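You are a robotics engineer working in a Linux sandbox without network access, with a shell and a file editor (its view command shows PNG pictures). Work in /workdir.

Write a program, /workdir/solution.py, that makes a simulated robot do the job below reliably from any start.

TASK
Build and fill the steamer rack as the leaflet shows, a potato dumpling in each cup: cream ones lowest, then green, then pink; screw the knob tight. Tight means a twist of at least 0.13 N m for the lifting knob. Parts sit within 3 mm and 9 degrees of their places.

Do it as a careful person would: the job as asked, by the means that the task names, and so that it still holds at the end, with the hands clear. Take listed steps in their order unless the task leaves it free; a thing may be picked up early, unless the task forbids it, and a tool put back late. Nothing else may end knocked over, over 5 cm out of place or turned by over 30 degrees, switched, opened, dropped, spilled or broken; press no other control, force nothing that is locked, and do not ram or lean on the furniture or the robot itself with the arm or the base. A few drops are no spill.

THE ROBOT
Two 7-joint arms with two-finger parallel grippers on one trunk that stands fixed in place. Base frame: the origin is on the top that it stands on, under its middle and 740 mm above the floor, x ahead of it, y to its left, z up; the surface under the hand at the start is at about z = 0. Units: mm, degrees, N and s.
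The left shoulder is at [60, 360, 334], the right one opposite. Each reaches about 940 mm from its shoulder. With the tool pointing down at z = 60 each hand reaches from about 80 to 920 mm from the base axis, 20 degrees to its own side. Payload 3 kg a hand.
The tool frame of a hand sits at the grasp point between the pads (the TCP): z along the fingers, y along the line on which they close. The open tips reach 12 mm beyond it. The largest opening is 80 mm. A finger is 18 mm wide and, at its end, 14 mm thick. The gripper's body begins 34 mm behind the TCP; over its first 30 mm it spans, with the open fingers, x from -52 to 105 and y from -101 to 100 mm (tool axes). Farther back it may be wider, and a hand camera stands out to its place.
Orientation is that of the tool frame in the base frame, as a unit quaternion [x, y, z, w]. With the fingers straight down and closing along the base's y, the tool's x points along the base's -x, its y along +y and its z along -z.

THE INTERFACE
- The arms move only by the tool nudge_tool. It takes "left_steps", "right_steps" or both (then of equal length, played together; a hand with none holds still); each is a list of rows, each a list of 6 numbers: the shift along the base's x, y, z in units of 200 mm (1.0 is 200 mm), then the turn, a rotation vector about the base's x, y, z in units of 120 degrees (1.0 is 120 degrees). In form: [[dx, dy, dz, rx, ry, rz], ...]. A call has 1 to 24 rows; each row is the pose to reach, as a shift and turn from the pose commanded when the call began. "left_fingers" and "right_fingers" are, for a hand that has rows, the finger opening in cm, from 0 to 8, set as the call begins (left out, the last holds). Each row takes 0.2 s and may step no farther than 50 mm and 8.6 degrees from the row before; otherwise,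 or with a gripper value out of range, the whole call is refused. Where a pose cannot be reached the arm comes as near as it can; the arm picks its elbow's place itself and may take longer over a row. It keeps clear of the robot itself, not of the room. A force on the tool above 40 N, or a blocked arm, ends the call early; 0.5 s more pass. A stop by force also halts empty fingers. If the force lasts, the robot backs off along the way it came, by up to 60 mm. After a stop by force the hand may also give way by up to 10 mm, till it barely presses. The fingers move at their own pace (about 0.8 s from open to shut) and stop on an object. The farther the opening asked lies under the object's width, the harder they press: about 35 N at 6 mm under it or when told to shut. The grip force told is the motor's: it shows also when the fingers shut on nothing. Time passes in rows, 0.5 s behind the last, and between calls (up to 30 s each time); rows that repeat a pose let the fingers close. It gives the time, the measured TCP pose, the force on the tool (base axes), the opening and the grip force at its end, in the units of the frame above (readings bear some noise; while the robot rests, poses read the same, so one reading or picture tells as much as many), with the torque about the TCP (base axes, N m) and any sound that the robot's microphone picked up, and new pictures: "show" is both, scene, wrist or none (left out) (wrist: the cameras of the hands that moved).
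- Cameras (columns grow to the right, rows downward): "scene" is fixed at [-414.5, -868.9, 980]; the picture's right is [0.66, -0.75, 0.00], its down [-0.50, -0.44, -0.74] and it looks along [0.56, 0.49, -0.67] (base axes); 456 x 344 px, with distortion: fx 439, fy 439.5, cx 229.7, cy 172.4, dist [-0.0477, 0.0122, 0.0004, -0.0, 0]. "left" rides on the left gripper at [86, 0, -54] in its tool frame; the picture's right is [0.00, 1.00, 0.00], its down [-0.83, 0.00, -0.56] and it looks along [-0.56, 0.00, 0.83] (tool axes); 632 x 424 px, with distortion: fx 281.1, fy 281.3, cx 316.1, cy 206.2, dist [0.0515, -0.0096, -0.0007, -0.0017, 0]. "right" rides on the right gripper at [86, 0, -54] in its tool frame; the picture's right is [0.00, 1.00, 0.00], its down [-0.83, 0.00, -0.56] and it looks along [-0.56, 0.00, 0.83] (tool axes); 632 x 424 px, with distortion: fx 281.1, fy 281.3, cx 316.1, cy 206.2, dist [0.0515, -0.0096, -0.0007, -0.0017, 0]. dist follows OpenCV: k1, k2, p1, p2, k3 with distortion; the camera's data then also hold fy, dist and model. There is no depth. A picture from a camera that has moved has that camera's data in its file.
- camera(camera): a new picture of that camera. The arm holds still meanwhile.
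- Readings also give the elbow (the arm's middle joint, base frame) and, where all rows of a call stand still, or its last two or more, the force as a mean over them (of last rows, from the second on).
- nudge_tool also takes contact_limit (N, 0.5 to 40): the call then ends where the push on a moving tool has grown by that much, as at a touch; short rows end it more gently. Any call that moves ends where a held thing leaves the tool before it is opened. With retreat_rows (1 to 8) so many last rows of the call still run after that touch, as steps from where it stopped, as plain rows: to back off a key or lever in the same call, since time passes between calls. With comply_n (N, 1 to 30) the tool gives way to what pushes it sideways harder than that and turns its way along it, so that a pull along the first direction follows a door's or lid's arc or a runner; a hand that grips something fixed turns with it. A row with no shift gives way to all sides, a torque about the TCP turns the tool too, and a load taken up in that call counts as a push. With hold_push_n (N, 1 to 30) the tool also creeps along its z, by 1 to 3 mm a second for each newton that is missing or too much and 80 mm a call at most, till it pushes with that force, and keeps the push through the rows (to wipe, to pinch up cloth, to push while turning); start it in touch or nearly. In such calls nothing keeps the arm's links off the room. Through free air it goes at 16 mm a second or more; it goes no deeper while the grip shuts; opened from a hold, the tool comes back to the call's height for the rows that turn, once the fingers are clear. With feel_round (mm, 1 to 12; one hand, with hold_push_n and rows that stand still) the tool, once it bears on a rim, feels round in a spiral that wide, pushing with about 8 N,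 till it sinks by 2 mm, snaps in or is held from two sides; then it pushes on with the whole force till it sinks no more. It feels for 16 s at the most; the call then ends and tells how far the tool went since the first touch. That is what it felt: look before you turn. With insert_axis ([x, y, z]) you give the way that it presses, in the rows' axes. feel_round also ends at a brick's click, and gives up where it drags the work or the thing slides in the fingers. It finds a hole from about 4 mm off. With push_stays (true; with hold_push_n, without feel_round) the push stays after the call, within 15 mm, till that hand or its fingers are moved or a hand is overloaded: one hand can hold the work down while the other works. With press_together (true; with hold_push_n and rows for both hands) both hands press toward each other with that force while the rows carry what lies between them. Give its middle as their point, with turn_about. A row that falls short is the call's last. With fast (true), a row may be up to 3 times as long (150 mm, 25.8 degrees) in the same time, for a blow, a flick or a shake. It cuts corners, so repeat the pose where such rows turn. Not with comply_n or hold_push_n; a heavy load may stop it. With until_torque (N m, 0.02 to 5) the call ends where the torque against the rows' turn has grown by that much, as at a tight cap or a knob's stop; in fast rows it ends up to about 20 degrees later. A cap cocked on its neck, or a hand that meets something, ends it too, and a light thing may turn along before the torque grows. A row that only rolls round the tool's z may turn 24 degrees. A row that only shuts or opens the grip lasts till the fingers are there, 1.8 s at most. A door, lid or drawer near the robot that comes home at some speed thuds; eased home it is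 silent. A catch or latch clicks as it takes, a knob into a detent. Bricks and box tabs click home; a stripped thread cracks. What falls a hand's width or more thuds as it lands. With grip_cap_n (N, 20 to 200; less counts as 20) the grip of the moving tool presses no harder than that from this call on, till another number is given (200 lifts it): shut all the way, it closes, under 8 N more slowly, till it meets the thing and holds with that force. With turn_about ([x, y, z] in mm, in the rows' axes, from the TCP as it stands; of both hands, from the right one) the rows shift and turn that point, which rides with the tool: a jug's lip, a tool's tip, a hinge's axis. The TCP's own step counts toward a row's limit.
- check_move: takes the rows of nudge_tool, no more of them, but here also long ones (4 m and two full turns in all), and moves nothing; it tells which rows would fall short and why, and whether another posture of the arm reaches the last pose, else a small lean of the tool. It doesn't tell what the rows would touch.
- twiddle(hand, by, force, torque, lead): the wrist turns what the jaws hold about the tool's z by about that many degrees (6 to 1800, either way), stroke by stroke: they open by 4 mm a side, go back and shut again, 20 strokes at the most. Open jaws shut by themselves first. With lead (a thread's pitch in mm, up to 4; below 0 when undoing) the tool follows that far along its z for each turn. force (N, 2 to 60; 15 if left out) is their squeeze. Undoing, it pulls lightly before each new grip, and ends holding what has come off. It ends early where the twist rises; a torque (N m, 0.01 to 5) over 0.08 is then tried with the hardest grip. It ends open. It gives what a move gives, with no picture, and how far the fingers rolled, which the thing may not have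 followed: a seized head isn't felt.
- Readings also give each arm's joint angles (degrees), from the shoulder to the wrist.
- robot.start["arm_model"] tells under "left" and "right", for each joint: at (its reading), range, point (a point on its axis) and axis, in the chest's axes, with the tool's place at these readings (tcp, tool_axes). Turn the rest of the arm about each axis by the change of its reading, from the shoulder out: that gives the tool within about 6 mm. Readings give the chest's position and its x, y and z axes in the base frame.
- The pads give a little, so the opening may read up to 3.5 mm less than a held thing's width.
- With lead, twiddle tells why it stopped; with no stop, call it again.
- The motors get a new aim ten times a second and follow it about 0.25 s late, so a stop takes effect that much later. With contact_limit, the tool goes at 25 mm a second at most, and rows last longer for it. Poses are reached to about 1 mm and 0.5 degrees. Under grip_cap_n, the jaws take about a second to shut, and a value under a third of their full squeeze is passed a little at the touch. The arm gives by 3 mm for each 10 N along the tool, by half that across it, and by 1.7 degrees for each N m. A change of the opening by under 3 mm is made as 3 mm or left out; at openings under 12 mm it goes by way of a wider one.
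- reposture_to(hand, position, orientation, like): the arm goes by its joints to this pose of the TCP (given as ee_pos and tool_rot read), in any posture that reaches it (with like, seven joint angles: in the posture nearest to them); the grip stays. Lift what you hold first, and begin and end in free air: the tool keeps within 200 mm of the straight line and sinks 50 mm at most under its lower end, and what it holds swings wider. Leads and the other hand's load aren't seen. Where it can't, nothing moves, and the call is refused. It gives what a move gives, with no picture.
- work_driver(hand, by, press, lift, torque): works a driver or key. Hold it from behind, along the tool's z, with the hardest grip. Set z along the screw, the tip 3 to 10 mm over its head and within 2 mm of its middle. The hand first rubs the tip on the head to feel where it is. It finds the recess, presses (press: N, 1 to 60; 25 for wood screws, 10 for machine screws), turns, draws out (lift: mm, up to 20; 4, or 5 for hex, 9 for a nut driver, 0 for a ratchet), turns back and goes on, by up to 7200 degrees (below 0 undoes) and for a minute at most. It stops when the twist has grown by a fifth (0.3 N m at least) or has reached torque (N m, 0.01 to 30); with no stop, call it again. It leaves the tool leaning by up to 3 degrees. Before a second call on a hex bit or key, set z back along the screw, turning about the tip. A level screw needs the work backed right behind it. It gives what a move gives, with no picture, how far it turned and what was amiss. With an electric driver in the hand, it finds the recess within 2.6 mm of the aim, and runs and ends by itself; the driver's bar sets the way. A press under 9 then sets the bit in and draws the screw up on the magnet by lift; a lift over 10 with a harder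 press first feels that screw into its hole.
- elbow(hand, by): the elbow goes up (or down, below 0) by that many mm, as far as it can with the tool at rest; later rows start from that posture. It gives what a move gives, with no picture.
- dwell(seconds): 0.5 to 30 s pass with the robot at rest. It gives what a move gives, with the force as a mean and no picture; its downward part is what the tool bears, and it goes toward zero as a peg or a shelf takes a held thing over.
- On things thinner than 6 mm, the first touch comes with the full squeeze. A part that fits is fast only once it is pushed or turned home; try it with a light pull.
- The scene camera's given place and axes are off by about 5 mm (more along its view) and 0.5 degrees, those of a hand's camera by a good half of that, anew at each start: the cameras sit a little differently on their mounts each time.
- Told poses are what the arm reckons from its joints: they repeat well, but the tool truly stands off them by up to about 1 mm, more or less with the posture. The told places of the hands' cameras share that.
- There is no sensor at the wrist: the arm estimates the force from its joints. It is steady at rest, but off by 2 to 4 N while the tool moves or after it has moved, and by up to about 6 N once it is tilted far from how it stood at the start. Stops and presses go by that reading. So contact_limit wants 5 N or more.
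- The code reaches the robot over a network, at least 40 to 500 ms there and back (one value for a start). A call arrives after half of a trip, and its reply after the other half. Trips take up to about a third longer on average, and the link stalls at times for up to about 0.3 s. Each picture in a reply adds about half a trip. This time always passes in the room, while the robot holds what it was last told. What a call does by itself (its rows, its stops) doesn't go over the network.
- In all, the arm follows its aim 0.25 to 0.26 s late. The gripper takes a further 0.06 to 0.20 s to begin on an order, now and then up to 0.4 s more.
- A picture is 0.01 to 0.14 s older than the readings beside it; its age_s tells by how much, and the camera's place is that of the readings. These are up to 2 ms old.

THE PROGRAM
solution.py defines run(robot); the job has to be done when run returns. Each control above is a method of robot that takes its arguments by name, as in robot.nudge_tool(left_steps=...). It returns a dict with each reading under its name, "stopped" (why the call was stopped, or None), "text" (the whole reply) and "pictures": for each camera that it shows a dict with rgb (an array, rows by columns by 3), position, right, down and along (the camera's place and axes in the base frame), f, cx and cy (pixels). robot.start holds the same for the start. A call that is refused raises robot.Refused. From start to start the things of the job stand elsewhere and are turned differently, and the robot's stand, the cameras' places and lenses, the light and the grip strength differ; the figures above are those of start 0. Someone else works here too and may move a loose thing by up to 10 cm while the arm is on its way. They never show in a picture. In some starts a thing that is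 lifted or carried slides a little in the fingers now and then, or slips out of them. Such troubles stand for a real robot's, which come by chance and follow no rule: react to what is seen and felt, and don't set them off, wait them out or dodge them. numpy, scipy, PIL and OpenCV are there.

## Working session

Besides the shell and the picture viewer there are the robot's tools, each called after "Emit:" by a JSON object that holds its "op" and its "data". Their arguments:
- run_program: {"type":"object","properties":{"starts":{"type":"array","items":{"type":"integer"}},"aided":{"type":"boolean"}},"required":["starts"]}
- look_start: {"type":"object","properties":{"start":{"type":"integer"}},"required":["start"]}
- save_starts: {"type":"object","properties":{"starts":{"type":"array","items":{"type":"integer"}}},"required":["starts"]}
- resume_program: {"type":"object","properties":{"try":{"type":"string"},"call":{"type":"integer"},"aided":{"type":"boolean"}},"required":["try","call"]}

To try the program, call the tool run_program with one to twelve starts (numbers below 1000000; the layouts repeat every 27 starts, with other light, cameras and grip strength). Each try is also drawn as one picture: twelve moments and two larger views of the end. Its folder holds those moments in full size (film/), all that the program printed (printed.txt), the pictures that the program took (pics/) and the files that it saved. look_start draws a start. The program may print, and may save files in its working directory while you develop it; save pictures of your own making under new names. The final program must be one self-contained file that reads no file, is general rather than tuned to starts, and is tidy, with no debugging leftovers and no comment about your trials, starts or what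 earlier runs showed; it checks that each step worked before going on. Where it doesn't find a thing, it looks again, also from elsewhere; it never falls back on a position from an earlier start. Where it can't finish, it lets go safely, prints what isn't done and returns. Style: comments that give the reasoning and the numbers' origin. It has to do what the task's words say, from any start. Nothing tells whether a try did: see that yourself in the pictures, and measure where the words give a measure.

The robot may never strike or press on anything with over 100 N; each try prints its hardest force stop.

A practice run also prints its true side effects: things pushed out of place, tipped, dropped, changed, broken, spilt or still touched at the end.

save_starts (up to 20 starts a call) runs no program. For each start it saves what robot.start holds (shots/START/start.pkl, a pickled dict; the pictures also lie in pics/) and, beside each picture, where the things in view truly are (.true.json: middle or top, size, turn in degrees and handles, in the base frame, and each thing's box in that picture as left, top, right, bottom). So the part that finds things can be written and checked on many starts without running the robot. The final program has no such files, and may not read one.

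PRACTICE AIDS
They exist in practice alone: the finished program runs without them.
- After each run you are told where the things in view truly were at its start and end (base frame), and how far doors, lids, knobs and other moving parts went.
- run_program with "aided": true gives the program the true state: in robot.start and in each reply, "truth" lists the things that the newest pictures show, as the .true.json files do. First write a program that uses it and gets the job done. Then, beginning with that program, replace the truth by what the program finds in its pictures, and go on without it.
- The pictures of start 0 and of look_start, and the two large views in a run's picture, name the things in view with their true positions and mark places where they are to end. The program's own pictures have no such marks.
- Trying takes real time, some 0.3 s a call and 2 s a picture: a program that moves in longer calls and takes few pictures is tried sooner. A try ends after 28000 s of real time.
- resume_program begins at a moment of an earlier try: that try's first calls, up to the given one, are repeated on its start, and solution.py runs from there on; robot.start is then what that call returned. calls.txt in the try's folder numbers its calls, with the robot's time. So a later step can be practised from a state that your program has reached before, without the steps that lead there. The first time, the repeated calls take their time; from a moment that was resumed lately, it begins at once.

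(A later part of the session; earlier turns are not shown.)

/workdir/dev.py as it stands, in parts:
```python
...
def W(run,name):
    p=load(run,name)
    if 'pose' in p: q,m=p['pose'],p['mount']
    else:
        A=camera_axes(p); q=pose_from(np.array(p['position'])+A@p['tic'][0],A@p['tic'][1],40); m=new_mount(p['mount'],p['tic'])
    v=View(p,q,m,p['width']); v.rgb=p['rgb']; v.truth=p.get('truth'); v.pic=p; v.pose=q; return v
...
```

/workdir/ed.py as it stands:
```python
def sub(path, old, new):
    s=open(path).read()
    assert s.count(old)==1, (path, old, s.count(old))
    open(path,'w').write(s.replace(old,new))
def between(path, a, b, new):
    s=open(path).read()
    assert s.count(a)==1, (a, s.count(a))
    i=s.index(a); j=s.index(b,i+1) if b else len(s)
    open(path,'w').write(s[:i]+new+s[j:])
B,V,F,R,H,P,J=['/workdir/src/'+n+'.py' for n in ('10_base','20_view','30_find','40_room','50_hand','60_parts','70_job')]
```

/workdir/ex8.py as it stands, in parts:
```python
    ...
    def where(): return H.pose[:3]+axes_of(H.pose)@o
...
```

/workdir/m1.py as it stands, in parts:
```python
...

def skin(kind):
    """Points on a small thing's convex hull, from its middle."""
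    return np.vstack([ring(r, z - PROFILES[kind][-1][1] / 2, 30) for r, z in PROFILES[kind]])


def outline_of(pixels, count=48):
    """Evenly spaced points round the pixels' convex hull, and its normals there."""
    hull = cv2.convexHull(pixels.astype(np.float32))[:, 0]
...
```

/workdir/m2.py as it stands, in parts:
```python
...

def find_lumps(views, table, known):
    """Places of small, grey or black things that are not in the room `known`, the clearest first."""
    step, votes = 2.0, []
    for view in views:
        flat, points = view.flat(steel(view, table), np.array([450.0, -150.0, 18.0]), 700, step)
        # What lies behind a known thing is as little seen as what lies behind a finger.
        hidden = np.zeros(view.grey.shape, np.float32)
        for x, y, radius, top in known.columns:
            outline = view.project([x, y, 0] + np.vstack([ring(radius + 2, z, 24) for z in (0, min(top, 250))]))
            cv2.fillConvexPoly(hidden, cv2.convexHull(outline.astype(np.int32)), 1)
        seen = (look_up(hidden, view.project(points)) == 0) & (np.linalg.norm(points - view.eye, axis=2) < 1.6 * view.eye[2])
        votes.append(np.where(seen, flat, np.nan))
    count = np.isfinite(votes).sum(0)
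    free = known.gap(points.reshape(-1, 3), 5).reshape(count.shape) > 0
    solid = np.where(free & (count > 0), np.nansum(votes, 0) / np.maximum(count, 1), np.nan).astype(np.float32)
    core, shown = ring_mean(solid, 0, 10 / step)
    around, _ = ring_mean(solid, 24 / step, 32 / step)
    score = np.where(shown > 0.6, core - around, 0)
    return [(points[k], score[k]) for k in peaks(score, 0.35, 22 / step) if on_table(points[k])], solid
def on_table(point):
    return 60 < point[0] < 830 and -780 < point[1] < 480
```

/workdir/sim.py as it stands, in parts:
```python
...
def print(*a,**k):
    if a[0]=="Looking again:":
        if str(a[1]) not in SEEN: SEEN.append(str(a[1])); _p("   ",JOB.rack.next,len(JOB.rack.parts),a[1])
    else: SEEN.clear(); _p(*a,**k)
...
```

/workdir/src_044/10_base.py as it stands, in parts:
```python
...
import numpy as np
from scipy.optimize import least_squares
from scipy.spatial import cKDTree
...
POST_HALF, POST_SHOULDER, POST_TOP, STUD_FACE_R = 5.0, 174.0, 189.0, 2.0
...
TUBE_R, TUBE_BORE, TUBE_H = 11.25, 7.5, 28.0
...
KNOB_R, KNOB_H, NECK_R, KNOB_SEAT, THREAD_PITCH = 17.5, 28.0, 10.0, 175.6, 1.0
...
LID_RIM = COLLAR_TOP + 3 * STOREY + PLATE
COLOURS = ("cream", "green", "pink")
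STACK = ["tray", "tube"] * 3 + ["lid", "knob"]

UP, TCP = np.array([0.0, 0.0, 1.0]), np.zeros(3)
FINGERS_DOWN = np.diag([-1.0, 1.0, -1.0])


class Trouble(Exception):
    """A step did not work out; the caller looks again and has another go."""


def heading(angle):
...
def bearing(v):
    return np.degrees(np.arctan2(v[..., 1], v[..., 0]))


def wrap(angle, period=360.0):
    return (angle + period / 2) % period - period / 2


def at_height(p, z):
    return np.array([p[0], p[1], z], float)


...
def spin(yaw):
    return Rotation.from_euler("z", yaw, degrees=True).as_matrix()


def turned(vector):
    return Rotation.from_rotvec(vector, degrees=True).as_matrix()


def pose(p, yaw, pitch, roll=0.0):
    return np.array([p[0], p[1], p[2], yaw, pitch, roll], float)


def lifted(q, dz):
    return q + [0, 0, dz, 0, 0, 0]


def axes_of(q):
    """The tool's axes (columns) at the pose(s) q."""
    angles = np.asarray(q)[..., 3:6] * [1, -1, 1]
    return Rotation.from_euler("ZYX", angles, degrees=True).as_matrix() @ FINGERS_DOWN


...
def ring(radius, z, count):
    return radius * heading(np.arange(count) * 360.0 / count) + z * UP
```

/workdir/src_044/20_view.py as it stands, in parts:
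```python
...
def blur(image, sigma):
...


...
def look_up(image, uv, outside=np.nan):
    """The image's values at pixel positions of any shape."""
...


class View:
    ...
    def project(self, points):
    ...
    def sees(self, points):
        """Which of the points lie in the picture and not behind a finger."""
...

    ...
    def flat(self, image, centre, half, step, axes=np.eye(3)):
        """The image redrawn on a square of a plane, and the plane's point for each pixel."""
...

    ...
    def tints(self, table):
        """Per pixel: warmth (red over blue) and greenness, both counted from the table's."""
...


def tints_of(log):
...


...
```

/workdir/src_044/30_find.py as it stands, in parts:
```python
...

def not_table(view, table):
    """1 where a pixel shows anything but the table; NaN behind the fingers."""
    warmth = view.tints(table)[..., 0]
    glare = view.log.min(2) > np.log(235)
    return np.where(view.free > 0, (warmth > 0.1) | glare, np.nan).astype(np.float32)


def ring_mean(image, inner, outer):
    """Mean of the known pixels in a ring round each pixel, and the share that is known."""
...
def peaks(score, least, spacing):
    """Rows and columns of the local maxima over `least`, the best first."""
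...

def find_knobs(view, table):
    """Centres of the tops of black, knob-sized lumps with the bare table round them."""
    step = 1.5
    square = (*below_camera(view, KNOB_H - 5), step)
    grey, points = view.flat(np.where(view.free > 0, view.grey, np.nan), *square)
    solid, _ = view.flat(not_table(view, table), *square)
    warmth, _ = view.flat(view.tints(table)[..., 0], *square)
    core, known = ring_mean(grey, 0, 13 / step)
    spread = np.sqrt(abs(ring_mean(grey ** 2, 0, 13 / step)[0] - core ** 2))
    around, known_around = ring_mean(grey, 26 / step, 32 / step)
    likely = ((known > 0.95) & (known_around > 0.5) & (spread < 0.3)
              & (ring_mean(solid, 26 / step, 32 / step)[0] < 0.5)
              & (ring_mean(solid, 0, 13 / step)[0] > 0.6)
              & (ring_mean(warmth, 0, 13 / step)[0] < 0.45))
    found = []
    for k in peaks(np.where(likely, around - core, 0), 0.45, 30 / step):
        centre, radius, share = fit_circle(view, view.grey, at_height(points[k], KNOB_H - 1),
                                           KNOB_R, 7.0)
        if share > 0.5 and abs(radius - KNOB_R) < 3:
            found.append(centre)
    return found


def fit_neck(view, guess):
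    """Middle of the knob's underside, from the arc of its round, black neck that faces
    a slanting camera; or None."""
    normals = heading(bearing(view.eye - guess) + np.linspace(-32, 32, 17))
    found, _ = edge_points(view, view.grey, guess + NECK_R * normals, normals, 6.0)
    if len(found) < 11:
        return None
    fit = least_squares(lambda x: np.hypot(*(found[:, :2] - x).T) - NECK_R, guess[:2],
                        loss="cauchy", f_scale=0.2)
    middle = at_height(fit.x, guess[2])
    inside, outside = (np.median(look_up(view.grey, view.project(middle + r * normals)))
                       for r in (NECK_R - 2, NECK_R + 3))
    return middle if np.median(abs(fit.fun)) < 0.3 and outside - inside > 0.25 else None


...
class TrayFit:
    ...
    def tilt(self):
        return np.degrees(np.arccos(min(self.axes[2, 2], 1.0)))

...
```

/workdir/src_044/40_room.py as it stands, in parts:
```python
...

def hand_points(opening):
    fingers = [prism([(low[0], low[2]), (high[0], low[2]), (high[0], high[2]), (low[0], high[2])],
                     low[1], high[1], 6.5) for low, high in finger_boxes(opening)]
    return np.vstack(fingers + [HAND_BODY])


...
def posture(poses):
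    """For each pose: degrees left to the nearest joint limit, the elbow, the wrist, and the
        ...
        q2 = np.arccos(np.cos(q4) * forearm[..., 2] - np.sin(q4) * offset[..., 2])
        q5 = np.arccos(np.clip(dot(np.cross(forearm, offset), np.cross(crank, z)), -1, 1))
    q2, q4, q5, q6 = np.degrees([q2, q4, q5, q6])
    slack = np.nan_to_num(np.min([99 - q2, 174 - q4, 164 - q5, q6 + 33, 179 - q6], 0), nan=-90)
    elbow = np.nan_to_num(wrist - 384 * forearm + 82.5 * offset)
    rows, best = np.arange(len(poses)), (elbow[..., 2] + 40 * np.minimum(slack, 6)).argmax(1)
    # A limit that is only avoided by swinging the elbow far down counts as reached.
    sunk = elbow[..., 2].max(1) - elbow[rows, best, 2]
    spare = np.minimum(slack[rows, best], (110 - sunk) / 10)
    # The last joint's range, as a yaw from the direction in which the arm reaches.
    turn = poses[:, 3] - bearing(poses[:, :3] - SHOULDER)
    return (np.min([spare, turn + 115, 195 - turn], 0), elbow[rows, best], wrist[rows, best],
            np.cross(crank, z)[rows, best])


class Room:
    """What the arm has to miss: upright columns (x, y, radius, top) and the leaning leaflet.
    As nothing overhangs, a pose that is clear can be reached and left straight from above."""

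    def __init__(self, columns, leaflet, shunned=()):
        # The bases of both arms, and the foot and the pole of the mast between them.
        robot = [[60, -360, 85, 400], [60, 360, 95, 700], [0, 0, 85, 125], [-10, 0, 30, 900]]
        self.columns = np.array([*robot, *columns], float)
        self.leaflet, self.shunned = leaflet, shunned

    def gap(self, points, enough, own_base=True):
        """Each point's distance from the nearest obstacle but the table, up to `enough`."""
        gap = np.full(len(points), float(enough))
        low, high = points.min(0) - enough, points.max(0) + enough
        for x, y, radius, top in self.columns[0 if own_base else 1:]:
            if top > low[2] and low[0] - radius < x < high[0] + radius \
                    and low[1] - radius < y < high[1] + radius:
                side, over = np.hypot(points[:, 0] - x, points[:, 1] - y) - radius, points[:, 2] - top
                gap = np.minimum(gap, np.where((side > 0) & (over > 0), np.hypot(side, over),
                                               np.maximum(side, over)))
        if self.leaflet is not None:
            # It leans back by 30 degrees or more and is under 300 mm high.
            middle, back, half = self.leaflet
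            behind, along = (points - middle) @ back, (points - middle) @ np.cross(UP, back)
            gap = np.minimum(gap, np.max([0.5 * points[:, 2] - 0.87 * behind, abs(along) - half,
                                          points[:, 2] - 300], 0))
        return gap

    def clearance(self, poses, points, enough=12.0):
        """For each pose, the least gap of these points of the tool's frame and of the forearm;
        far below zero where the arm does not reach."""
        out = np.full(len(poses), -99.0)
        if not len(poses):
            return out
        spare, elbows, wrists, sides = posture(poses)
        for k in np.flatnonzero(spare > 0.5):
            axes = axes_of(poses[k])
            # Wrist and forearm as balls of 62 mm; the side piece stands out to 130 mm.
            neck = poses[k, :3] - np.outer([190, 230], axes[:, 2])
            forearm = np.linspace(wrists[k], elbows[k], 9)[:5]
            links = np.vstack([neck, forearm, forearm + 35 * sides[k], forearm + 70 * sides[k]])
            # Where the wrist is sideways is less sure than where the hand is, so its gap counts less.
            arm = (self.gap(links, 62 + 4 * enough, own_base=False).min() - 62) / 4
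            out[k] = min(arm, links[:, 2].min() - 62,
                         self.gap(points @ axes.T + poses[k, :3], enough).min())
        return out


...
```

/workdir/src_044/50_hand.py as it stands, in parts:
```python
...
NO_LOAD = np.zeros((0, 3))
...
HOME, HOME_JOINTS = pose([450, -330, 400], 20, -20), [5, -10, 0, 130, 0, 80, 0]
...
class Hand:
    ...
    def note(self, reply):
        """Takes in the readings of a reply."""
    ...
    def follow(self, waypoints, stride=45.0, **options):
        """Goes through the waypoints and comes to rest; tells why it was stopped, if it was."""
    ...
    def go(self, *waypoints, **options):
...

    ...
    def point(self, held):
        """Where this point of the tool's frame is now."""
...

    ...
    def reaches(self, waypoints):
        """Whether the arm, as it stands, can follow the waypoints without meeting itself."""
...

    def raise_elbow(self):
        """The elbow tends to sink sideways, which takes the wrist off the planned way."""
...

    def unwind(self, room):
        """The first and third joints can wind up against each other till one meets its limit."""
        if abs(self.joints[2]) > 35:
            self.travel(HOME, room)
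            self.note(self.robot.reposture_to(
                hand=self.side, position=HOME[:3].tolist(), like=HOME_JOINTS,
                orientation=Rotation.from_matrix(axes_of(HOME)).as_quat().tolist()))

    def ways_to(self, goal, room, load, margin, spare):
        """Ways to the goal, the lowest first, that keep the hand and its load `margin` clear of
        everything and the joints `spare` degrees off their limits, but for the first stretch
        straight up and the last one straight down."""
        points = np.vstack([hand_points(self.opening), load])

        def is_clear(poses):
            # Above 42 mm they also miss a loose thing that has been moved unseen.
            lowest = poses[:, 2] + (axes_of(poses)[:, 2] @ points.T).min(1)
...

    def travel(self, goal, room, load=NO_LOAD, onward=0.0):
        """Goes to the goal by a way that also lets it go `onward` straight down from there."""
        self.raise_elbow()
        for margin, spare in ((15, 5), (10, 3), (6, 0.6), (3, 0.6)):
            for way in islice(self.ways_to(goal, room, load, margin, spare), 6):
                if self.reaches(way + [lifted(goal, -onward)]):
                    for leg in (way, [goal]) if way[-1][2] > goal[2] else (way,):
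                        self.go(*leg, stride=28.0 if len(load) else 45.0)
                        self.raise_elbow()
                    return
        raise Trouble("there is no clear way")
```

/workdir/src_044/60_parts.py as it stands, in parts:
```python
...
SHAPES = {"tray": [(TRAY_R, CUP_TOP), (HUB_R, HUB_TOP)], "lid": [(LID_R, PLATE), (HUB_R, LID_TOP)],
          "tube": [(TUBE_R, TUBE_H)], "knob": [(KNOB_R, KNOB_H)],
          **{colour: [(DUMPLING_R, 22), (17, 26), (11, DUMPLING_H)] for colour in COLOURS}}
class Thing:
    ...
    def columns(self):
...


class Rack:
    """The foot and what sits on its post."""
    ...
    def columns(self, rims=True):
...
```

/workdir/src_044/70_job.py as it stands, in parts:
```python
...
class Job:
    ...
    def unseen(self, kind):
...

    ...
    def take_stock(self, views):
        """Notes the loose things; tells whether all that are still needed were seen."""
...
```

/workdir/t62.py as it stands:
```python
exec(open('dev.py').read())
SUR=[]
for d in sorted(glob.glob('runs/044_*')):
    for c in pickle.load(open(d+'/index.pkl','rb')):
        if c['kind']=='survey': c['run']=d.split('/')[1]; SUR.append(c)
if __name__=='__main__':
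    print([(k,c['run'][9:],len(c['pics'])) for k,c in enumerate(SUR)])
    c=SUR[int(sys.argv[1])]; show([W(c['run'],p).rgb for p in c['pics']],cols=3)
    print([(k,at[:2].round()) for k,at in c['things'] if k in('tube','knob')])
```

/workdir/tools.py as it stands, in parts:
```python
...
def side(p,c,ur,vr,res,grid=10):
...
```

View /workdir/v/l0.png

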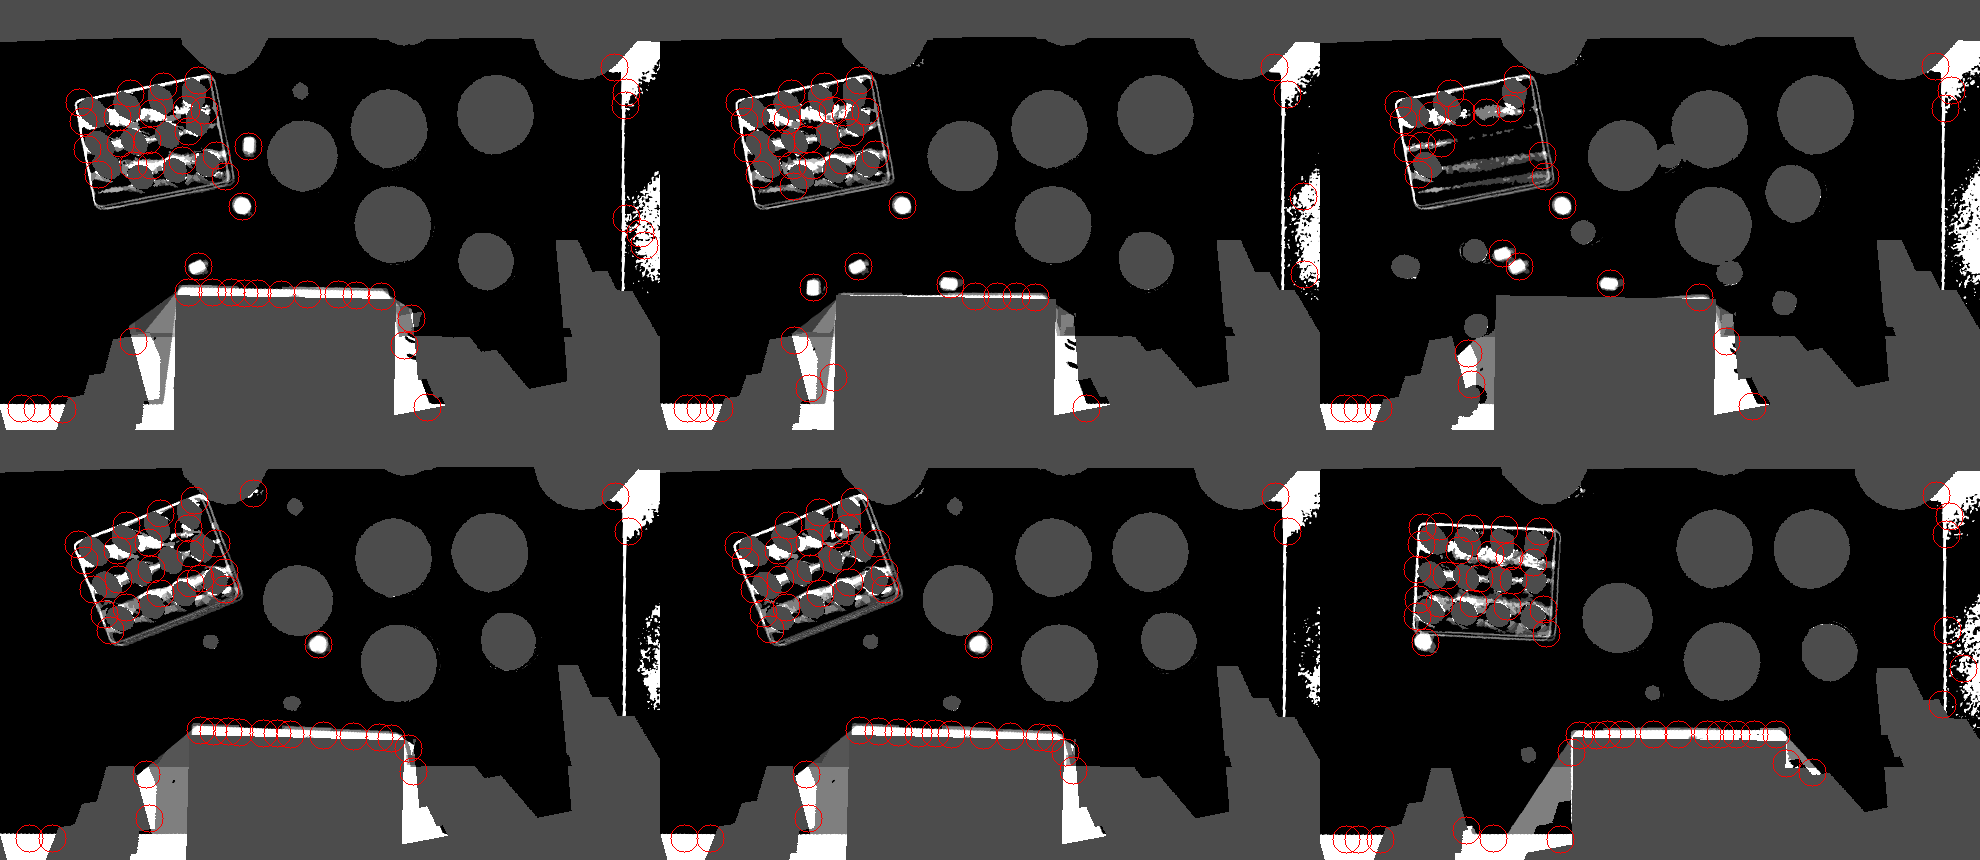

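```bash
cd /workdir
cat > t64.py <<'EOF'
exec(open('t62.py').read().split("if __name__")[0])
for c in SUR[2::5]:
    vs=[W(c['run'],p) for p in c['pics']]; S={'wood':[],'tube':[],'knob':[]}
    for v in vs:
        t=v.tints(c['table'])
        for b in c['board']:
            p=np.array([b[0],b[1],10])+ring(33,0,16); x=look_up(t,v.project(p))[v.sees(p)]
            S['wood']+=list(x[(x[:,0]>0.1)&(x[:,0]<0.55)])
        for q in v.truth:
            k=q['name'].split()[1]
            if k=='knob' or k=='tube' and q['tilt']==90:
                p=np.array(q['centre'])+6*UP+ring(5,0,12); S[k]+=list(look_up(t,v.project(p))[v.sees(p)])
    print(c['run'][9:],*[(k,np.percentile(np.array(x)[:,0]/2-np.array(x)[:,1],[5,50,95]),np.percentile(np.array(x)[:,1],[5,50,95])) for k,x in S.items() if x])
EOF
python t64.py | sed 's/array//g'
```

```text
109 ('wood', ([0.28, 0.31, 0.33]), ([-0.06, -0.05, -0.02])) ('tube', ([0.13, 0.17, 0.19]), ([-0.03, -0.01,  0.01]))
122 ('wood', ([0.27, 0.3 , 0.32]), ([-0.06, -0.05, -0.02]))
128 ('wood', ([0.25, 0.3 , 0.32]), ([-0.06, -0.04, -0.02])) ('tube', ([0.13, 0.17, 0.19]), ([-0.03, -0.  ,  0.01])) ('knob', ([0.14, 0.17, 0.19]), ([-0.03, -0.01, -0.  ]))
54 ('wood', ([0.27, 0.31, 0.34]), ([-0.07, -0.05, -0.04])) ('tube', ([0.15, 0.17, 0.19]), ([-0.03, -0.01,  0.  ]))
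58 ('wood', ([0.2 , 0.31, 0.33]), ([-0.06, -0.05, -0.03])) ('tube', ([0.14, 0.17, 0.18]), ([-0.03, -0.01,  0.01]))
59 ('wood', ([0.27, 0.31, 0.33]), ([-0.06, -0.05, -0.04]))
60 ('wood', ([0.17, 0.3 , 0.32]), ([-0.06, -0.04, -0.01])) ('tube', ([0.14, 0.16, 0.18]), ([-0.03, -0.02, -0.  ]))
64 ('wood', ([0.27, 0.31, 0.33]), ([-0.06, -0.05, -0.03])) ('tube', ([0.12, 0.16, 0.18]), ([-0.03, -0.02, -0.  ]))
```

```bash
cd /workdir; python - <<'EOF'
from ed import *
# ---- base
sub(B,'from scipy.optimize import least_squares','from scipy.optimize import least_squares, minimize')
sub(B,'''COLOURS = ("cream", "green", "pink")
''','''COLOURS = ("cream", "green", "pink")
# The small things, which roll and tip over when they fall: their convex outlines and their
# holes, as radius and height from the middle. A dumpling is much the same either way up.
PROFILES = {"tube": [(TUBE_R, -14), (TUBE_R, 14)],
            "knob": [(NECK_R, -14), (KNOB_R, -1), (KNOB_R, 9), (14.5, 14)],
            **dict.fromkeys(COLOURS, [(10, -14.5), (16.4, -10), (18.8, -5.7), (19.9, 0),
                                      (18.8, 5.7), (16.4, 10), (10, 14.5)])}
HOLES = {"tube": [(TUBE_BORE, -14), (TUBE_BORE, 14)], "knob": [(3.2, -14)]}
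# The partition behind the table.
BACK_WALL = 825.0
''')
sub(B,'''def pose(p, yaw''','''def tilt_of(axis):
    return np.degrees(np.arccos(np.clip(axis[2], -1, 1)))


def frame_along(axis):
    """Axes of which this one is the third."""
    return spin(bearing(axis)) @ turned([0, tilt_of(axis), 0])


def pose(p, yaw''')
s=open(B).read(); open(B,'w').write(s.rstrip('\n')+'''


def skin(kind):
    """Points all over a small thing, from its middle."""
    return np.vstack([ring(radius, z, 30) for radius, z in PROFILES[kind]])
''')
# ---- find
between(F,'def on_table(point)','def not_table','''def on_table(point):
    """Whether this lies ahead of the robot's bases and within the table's edges."""
    return 60 < point[0] < BACK_WALL - 10 and -830 < point[1] < 425


''')
between(F,'def find_knobs','def fit_neck','''def find_lumps(views, table, known):
    """Small grey or black things that the room `known` does not hold, as a fallen tube or the
    knob: the place of each, how clear it is, and whether it is dark."""
    step, middle, votes, shades = 2.0, np.array([450.0, -200.0, 18.0]), [], []
    for view in views:
        warmth, green = np.moveaxis(view.tints(table), 2, 0)
        # The board's dark grain is no warmer than steel, but redder.
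        grey = not_table(view, table) * (warmth < 0.55) * (warmth / 2 - green < 0.23)
        for corners in known.outlines():
            cv2.fillConvexPoly(grey, cv2.convexHull(view.project(corners).astype(np.int32)), np.nan)
        vote, points = view.flat(grey, middle, 660, step)
        vote[np.linalg.norm(points - view.eye, axis=2) > 1.6 * view.eye[2]] = np.nan
        votes.append(vote)
        shades.append(view.flat(view.grey, middle, 660, step)[0] + 0 * vote)
    solid, shade = (np.ma.masked_invalid(maps).mean(0).filled(np.nan).astype(np.float32)
                    for maps in (votes, shades))
    (core, shown), (around, _) = ring_mean(solid, 0, 10 / step), ring_mean(solid, 24 / step, 32 / step)
    score = np.where(shown > 0.6, core - around, 0)
    dark = ring_mean(shade, 0, 10 / step)[0] < ring_mean(shade, 24 / step, 32 / step)[0] - 0.35
    return [(at_height(points[k], 0), score[k], dark[k])
            for k in peaks(score, 0.35, 22 / step) if on_table(points[k])]


def outline_of(pixels, count):
    """Evenly spaced points round the pixels' convex hull, and its outward normals there."""
    hull = cv2.convexHull(pixels.astype(np.float32))[:, 0]
    hull = np.vstack([hull, hull[0]])
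    run = np.r_[0, np.cumsum(np.linalg.norm(np.diff(hull, axis=0), axis=1))]
    stations = np.linspace(0, run[-1], 2 * count + 1)
    points = np.column_stack([np.interp(stations, run, hull[:, k]) for k in (0, 1)])
    way = np.diff(points[::2], axis=0)
    return points[1::2], way[:, ::-1] * [1, -1] / (np.linalg.norm(way, axis=1, keepdims=True) + 1e-9)


def fit_outline(views, kind, guess):
    """Middle and axis of a small thing that lies anyhow within 12 mm of the guess, and how
    much its outline stands out in these views."""
    # Glints and shadows change the brightness more than the colour, so that counts half.
    images = [np.dstack([view.grey / 2, tints_of(view.log)]) for view in views]
    coarse, fine = ([np.gradient(blur(image, sigma), axis=(1, 0)) for image in images]
                    for sigma in (2.5, 1.2))
    body = skin(kind)

    def strength(slopes, middle, frame, shifts):
        total = 0
        for view, (du, dv) in zip(views, slopes):
            moves = (view.project(middle + shifts) - view.project(middle))[:, None]

            def rise(points, count):
                pixels, normals = outline_of(view.project(points @ frame.T + middle), count)
                return (look_up(du, pixels + moves, 0) * normals[:, :1]
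                        + look_up(dv, pixels + moves, 0) * normals[:, 1:])

            total = total + np.sqrt(np.linalg.norm(rise(body, 48), axis=2)).mean(1)
            for radius, z in HOLES.get(kind, ()):
                # A hole that faces the camera is dark all round, where a mere edge is not.
                if z * frame[:, 2] @ (view.eye - middle) > z * z:
                    weakest = np.sort(rise(ring(radius, z, 16), 16)[..., 0])[:, :10]
                    total = total + (np.sign(weakest) * np.sqrt(abs(weakest))).mean(1) / 2
        return total

    shifts = np.stack(np.meshgrid(*[np.linspace(-12, 12, 13)] * 3), -1).reshape(-1, 3)
    frames = [frame_along(axis) for tilt in np.radians(range(0, 181 if kind == "knob" else 91, 30))
              for axis in ring(np.sin(tilt), np.cos(tilt), max(round(14 * np.sin(tilt)), 1))]
    scores = np.array([strength(coarse, guess, frame, shifts) for frame in frames])
    fits = []
    for k in np.argsort(-scores.max(1))[:8]:
        def placed(x):
            return guess + shifts[scores[k].argmax()] + x[:3], frames[k] @ turned([*8 * x[3:], 0])

        fit = minimize(lambda x: -strength(fine, *placed(x), np.zeros((1, 3)))[0], np.zeros(5),
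                       method="Nelder-Mead", options={"initial_simplex": np.eye(6, 5), "xatol": 0.1})
        fits.append((-fit.fun, *placed(fit.x)))
    best, middle, frame = max(fits, key=lambda fit: fit[0])
    return middle, frame[:, 2], best / np.median(scores)


''')
sub(F,'''        return np.degrees(np.arccos(min(self.axes[2, 2], 1.0)))''','''        return tilt_of(self.axes[:, 2])''')
# ---- room
sub(R,'''    spare = np.minimum(slack[rows, best], (110 - sunk) / 10)
''','''    # With the hand nearly in line with the forearm, the wrist may flip to its other side.
    straight = (np.nan_to_num(q6[rows, best]) - 10) / 2
    spare = np.min([slack[rows, best], (110 - sunk) / 10, straight], 0)
''')
sub(R,'''upright columns (x, y, radius, top) and the leaning leaflet.
    As nothing overhangs, a pose that is clear can be reached and left straight from above."""''','''upright columns (x, y, radius, top), the leaning leaflet and
    the back wall. As nothing overhangs, a clear pose can be reached and left straight from above."""''')
sub(R,'''        gap = np.full(len(points), float(enough))
''','''        gap = np.minimum(BACK_WALL - points[:, 0], float(enough))
''')
sub(R,'''    def clearance(self''','''    def outlines(self):
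        """Each obstacle as points round it, as far as it lies under a surveying camera."""
        for x, y, radius, top in self.columns:
            yield np.vstack([ring(radius + 2, z, 24) for z in (0, min(top, 250))]) + [x, y, 0]
        if self.leaflet is not None:
            middle, back, half = self.leaflet
            yield np.array([middle + behind * back + side * (half + 6) * np.cross(UP, back) + z * UP
                            for behind, z in ((-6, 0), (150, 260), (250, 0)) for side in (1, -1)])

    def clearance(self''')
sub(R,'''def hand_points(opening):''','''def depth_below(points, pitch):
    """How far these points of the tool's frame reach below the TCP at this pitch."""
    return -(points @ axes_of(pose(UP, 0, pitch))[2]).min()


def hand_points(opening):''')
# ---- hand
between(H,'    def unwind(self','    def ways_to','''    def go_home(self):
        """Goes by the joints, from high above everything, to where the arm stands at ease."""
        self.note(self.robot.reposture_to(
            hand=self.side, position=HOME[:3].tolist(), like=HOME_JOINTS,
            orientation=Rotation.from_matrix(axes_of(HOME)).as_quat().tolist()))
        self.pose[3] = wrap(self.pose[3])

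    def unwind(self, room):
        """The first and third joints can wind up against each other till one meets its limit."""
        if abs(self.joints[2]) > 35:
            self.travel(HOME, room)
            self.go_home()

''')
between(H,'    def travel(self',None,'''    def way_to(self, goal, room, load, onward):
        """The roomiest way that also lets the hand go `onward` straight down from the goal."""
        for margin, spare in ((15, 5), (10, 3), (6, 0.6), (3, 0.6)):
            for way in islice(self.ways_to(goal, room, load, margin, spare), 6):
                if self.reaches(way + [lifted(goal, -onward)]):
                    return way
        return None

    def travel(self, goal, room, load=NO_LOAD, onward=0.0):
        self.raise_elbow()
        way = self.way_to(goal, room, load, onward)
        if way is None:
            # The arm may be caught in an odd posture. Going by the joints sinks 50 mm at most.
            self.follow([lifted(self.pose, max(350 - self.pose[2], 0))], stride=28.0)
            if self.pose[2] > POST_TOP + 100:
                self.go_home()
            way = self.way_to(goal, room, load, onward)
        if way is None:
            raise Trouble("there is no clear way")
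        for leg in (way, [goal]) if way[-1][2] > goal[2] else (way,):
            self.go(*leg, stride=28.0 if len(load) else 45.0)
            self.raise_elbow()
''')
EOF
cat > t63.py <<'EOF'
exec(open('t62.py').read().split("if __name__")[0])
def find_knobs(*a): return []
ims=[]
for n,c in list(enumerate(SUR))[int(sys.argv[1])::int(sys.argv[2])]:
    vs=[W(c['run'],p) for p in c['pics']]
    job=Job.__new__(Job); job.things=[]; job.board=list(c['board']); job.rack=Rack(); job.leaflet=c['leaflet']; job.table=c['table']; job.shunned=[]; job.rack_in_doubt=False
    job.take_stock(vs); job.leaflet=c['leaflet']
    room=Room([q for t in job.things if t.kind!='knob' for q in t.columns()]+job.rack.columns(),job.leaflet)
    L=find_lumps(vs,c['table'],room); need=job.unseen('tube')+1
    print(n,c['run'][9:],{k[:2]:job.unseen(k) for k in SHAPES if job.unseen(k) and k!='knob'},' '.join('%.2f%s'%(s,'k' if d else 't') for p,s,d in L[:need]),'|',' '.join('%.2f(%d,%d)'%(s,*p[:2]) for p,s,d in L[need:need+2]),len(L)-need)
EOF
python t63.py 0 4 > /tmp/a.txt & python t63.py 4 5 | cut -c1-130; wait; cut -c1-130 /tmp/a.txt
```

```text
4 109 {'tu': 3, 'pi': 1} 1.00k 0.99t 0.92t 0.90t | 0.62(142,420) 1
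9 122 {} 1.00k | 0.59(702,-534) 0.48(640,8) 3
14 128 {'tu': 2} 1.00k 1.00t 0.47t | 0.45(138,424) 0.40(680,136) 2
19 54 {'tu': 3, 'gr': 1} 1.00t 0.99t 0.96t 0.96k | 0.55(140,422) 1
24 58 {'tu': 2} 0.98t 0.97k 0.96t | 0.83(130,-298) 0.45(362,142) 2
29 59 {} 0.99k | 0.40(142,420) 0.39(612,-30) 2
34 60 {'tu': 2, 'gr': 1, 'pi': 1} 0.99t 0.98k 0.97t | 0.41(132,-300) 1
39 64 {'tu': 2} 1.00t 0.99t 0.98k | 0.43(144,418) 1
0 109 {'tu': 2} 1.00t 1.00k 0.99t | 0.57(144,418) 1
4 109 {'tu': 3, 'pi': 1} 1.00k 0.99t 0.92t 0.90t | 0.62(142,420) 1
8 122 {} 1.00k | 0.72(702,-532) 0.50(642,12) 3
12 128 {'tu': 2} 1.00t 0.96k 0.73t | 0.52(810,-518) 0.48(140,422) 2
16 54 {'tu': 3} 1.00t 1.00t 1.00t 0.97k | 0.46(140,422) 1
20 58 {'tu': 2} 0.99t 0.98k 0.96t | 0.65(144,424) 0.35(290,196) 2
24 58 {'tu': 2} 0.98t 0.97k 0.96t | 0.83(130,-298) 0.45(362,142) 2
28 59 {} 0.97k | 0.42(624,-24) 0.40(142,420) 2
32 60 {'tu': 2} 1.00t 1.00t 0.98k |  0
36 64 {'tu': 2} 1.00t 1.00t 1.00k | 0.42(144,420) 1
```

```bash
cd /workdir && ls && wc -l src/*.py && cat src/10_base.py src/20_view.py
```

```text
__pycache__
cal5.pkl
conv.py
dbg.py
dev.py
e1.py
e2.py
e3.py
e4.py
ed.py
ex1.py
ex10.py
ex11.py
ex12.py
ex13.py
ex14.py
ex15.py
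ex16.py
ex17.py
ex18.py
ex19.py
ex2.py
ex20.py
ex21.py
ex22.py
ex3.py
ex4.py
ex5.py
ex6.py
ex7.py
ex8.py
ex9.py
ex_res.py
fit1.py
fit2.py
kin.py
lay.py
lg.sh
lib0.py
m1.py
m2.py
mk.sh
pics
res.sh
runs
s0.txt
s1.txt
s2.txt
shots
sim.py
simdbg.py
simdraw.py
solution.py
src
src_032
src_036
src_044
start0
t1.py
t10.py
t11.py
t2.py
t20.py
t21.py
t22.py
t23.py
t24.py
t25.py
t26.py
t27.py
t28.py
t29.py
t3.py
t30.py
t31.py
t32.py
t33.py
t34.py
t35.py
t36.py
t37.py
t38.py
t39.py
t4.py
t40.py
t41.py
t42.py
t43.py
t44.py
t45.py
t46.py
t47.py
t48.py
t49.py
t5.py
t50.py
t51.py
t52.py
t53.py
t54.py
t55.py
t56.py
t57.py
t58.py
t59.py
t6.py
t60.pkl
t60.py
t61.py
t62.py
t63.py
t64.py
t7.py
t8.py
t9.py
tools.py
tt.py
v
   117 src/10_base.py
   100 src/20_view.py
   611 src/30_find.py
   171 src/40_room.py
   202 src/50_hand.py
   131 src/60_parts.py
   826 src/70_job.py
  2158 total
"""Builds and fills the dumpling steamer as its leaflet shows.

The leaflet's order: foot; three times a tray, then a spacer tube and four dumplings
(cream, green, pink); lid; knob. The right arm does the work and finds everything
with its hand camera, which it first calibrates on the perforations of a tray.
The post is taller than the fingers are long, so the hand leans away from it and
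can lower each part right down to its seat.

Units are mm, degrees and N. A pose is [x, y, z, yaw, pitch, roll] of the TCP. With
all angles 0 the fingers point down and the camera is on the side of -x; with a
negative pitch the hand leans away from the camera's side, which puts the camera on top.
"""
from itertools import combinations, islice, permutations, product

import cv2
import numpy as np
from scipy.optimize import least_squares, minimize
from scipy.spatial import cKDTree
from scipy.spatial.transform import Rotation

# The parts, as measured in calibrated close-up pictures.
FOOT_R, FOOT_RIM, COLLAR_TOP = 68.0, 11.0, 24.0
POST_HALF, POST_SHOULDER, POST_TOP, STUD_FACE_R = 5.0, 174.0, 189.0, 2.0
TRAY_R, PLATE, HUB_R, HUB_TOP, HOLE_HALF = 76.0, 3.0, 12.5, 18.0, 5.5
CUP_AT, CUP_R, CUP_TOP, DOT_Z = 47.4, 25.0, 13.5, 3.3
TUBE_R, TUBE_BORE, TUBE_H = 11.25, 7.5, 28.0
LID_R, LID_TOP = 60.0, 12.0
KNOB_R, KNOB_H, NECK_R, KNOB_SEAT, THREAD_PITCH = 17.5, 28.0, 10.0, 175.6, 1.0
DUMPLING_R, DUMPLING_H, BOARD_TOP = 20.0, 29.0, 10.0
STOREY = HUB_TOP + TUBE_H
LID_RIM = COLLAR_TOP + 3 * STOREY + PLATE
COLOURS = ("cream", "green", "pink")
# The small things, which roll and tip over when they fall: their convex outlines and their
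# holes, as radius and height from the middle. A dumpling is much the same either way up.
PROFILES = {"tube": [(TUBE_R, -14), (TUBE_R, 14)],
            "knob": [(NECK_R, -14), (KNOB_R, -1), (KNOB_R, 9), (14.5, 14)],
            **dict.fromkeys(COLOURS, [(10, -14.5), (16.4, -10), (18.8, -5.7), (19.9, 0),
                                      (18.8, 5.7), (16.4, 10), (10, 14.5)])}
HOLES = {"tube": [(TUBE_BORE, -14), (TUBE_BORE, 14)], "knob": [(3.2, -14)]}
# The partition behind the table.
BACK_WALL = 825.0
STACK = ["tray", "tube"] * 3 + ["lid", "knob"]

UP, TCP = np.array([0.0, 0.0, 1.0]), np.zeros(3)
FINGERS_DOWN = np.diag([-1.0, 1.0, -1.0])


class Trouble(Exception):
    """A step did not work out; the caller looks again and has another go."""


def heading(angle):
    """Level unit vector(s) at this angle from the base's x."""
    a = np.radians(angle)
    return np.stack([np.cos(a), np.sin(a), np.zeros_like(a)], -1)


def bearing(v):
    return np.degrees(np.arctan2(v[..., 1], v[..., 0]))


def wrap(angle, period=360.0):
    return (angle + period / 2) % period - period / 2


def at_height(p, z):
    return np.array([p[0], p[1], z], float)


def apart(a, b):
    """Level distance."""
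    return np.hypot(a[0] - b[0], a[1] - b[1])


def spin(yaw):
    return Rotation.from_euler("z", yaw, degrees=True).as_matrix()


def turned(vector):
    return Rotation.from_rotvec(vector, degrees=True).as_matrix()


def tilt_of(axis):
    return np.degrees(np.arccos(np.clip(axis[2], -1, 1)))


def frame_along(axis):
    """Axes of which this one is the third."""
    return spin(bearing(axis)) @ turned([0, tilt_of(axis), 0])


def pose(p, yaw, pitch, roll=0.0):
    return np.array([p[0], p[1], p[2], yaw, pitch, roll], float)


def lifted(q, dz):
    return q + [0, 0, dz, 0, 0, 0]


def axes_of(q):
    """The tool's axes (columns) at the pose(s) q."""
    angles = np.asarray(q)[..., 3:6] * [1, -1, 1]
    return Rotation.from_euler("ZYX", angles, degrees=True).as_matrix() @ FINGERS_DOWN


def pose_from(p, axes, yaw_near):
    yaw, pitch, roll = Rotation.from_matrix(axes @ FINGERS_DOWN).as_euler("ZYX", degrees=True)
    return pose(p, yaw_near + wrap(yaw - yaw_near), -pitch, roll)


def ring(radius, z, count):
    return radius * heading(np.arange(count) * 360.0 / count) + z * UP


def skin(kind):
    """Points all over a small thing, from its middle."""
    return np.vstack([ring(radius, z, 30) for radius, z in PROFILES[kind]])
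# ---------------------------------------------------------------- pictures

def blur(image, sigma):
    return cv2.GaussianBlur(image, None, sigma)


def disc_kernel(diameter):
    size = int(diameter) // 2 * 2 + 1
    return cv2.getStructuringElement(cv2.MORPH_ELLIPSE, (size, size))


def look_up(image, uv, outside=np.nan):
    """The image's values at pixel positions of any shape."""
    flat = uv.reshape(-1, uv.shape[-2] if uv.ndim > 1 else 1, 2).astype(np.float32)
    values = cv2.remap(image, flat[..., 0], flat[..., 1], cv2.INTER_LINEAR,
                       borderValue=(outside,) * 3)
    return values.reshape(uv.shape[:-1] + image.shape[2:])


class View:
    """A hand camera's picture. The place told with it is off by a mm or two against the
    hand's readings, so the camera is placed by those, and corrected by its calibrated `mount`."""

    def __init__(self, picture, hand_pose, mount, opening):
        self.K = np.array([[picture["f"], 0, picture["cx"]],
                           [0, picture["fy"], picture["cy"]], [0, 0, 1]])
        self.dist = np.array(picture["dist"], float)
        self.tcp, self.tool_axes = hand_pose[:3], axes_of(hand_pose)
        self.remount(mount)
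        # In logarithms, shade and colour cast are mere offsets.
        self.log = np.log(picture["rgb"].astype(np.float32) + 6)
        self.grey = self.log.mean(2)
        # Blur leaves an edge in its place only in the plain values.
        self.light = picture["rgb"].astype(np.float32).mean(2)
        self.free = self._past_fingers(opening)

    def remount(self, mount):
        """Sets the camera at this place and rotation vector in the tool's frame."""
        self.eye = self.tcp + self.tool_axes @ mount[:3]
        self.axes = self.tool_axes @ turned(mount[3:])

    def project(self, points):
        c = (np.asarray(points, float) - self.eye) @ self.axes
        depth = np.maximum(c[..., 2], 1.0)
        x, y = np.clip(c[..., 0] / depth, -2, 2), np.clip(c[..., 1] / depth, -2, 2)
        k1, k2, p1, p2, k3 = self.dist
        r2 = x * x + y * y
        gain = 1 + r2 * (k1 + r2 * (k2 + r2 * k3))
        xd = x * gain + 2 * p1 * x * y + p2 * (r2 + 2 * x * x)
        yd = y * gain + p1 * (r2 + 2 * y * y) + 2 * p2 * x * y
        return np.stack([xd, yd], -1) * np.diag(self.K)[:2] + self.K[:2, 2]

    def rays(self, uv):
        """Unit directions of sight through these pixels."""
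        n = cv2.undistortPoints(np.asarray(uv, float).reshape(-1, 1, 2), self.K, self.dist)[:, 0]
        d = np.column_stack([n, np.ones(len(n))]) @ self.axes.T
        return d / np.linalg.norm(d, axis=1, keepdims=True)

    def on_level(self, uv, z):
        d = self.rays(uv)
        return self.eye + d * (z - self.eye[2]) / np.minimum(d[:, 2:], -1e-3)

    def sees(self, points):
        """Which of the points lie in the picture and not behind a finger."""
        return look_up(self.free, self.project(points), 0) > 0.99

    def frames(self, points):
        """Whether all the points lie within the picture's border."""
        return np.isfinite(look_up(self.grey, self.project(points))).all()

    def flat(self, image, centre, half, step, axes=np.eye(3)):
        """The image redrawn on a square of a plane, and the plane's point for each pixel."""
        a = np.arange(-half, half + step / 2, step)
        points = centre + a[:, None, None] * axes[:, 0] + a[None, :, None] * axes[:, 1]
        return look_up(image, self.project(points)), points

    def _past_fingers(self, opening):
        free = np.ones(self.grey.shape, np.float32)
        for low, high in finger_boxes(opening):
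            corners = box_corners(low - 2, high + 2) @ self.tool_axes.T + self.tcp
            cv2.fillConvexPoly(free, cv2.convexHull(self.project(corners).astype(np.int32)), 0)
        return free

    def tints(self, table):
        """Per pixel: warmth (red over blue) and greenness, both counted from the table's."""
        return tints_of(blur(self.log, 1.0)) - table


def tints_of(log):
    r, g, b = log[..., 0], log[..., 1], log[..., 2]
    return np.stack([r - b, g - (r + b) / 2], -1)


def table_tint(view):
    """The table's colour: the commonest one in a view from high above."""
    tints = tints_of(blur(view.log, 2.0))[view.free > 0][::7]
    bluer = tints[tints[:, 0] <= np.percentile(tints[:, 0], 55)]
    return np.median(bluer, axis=0)
```

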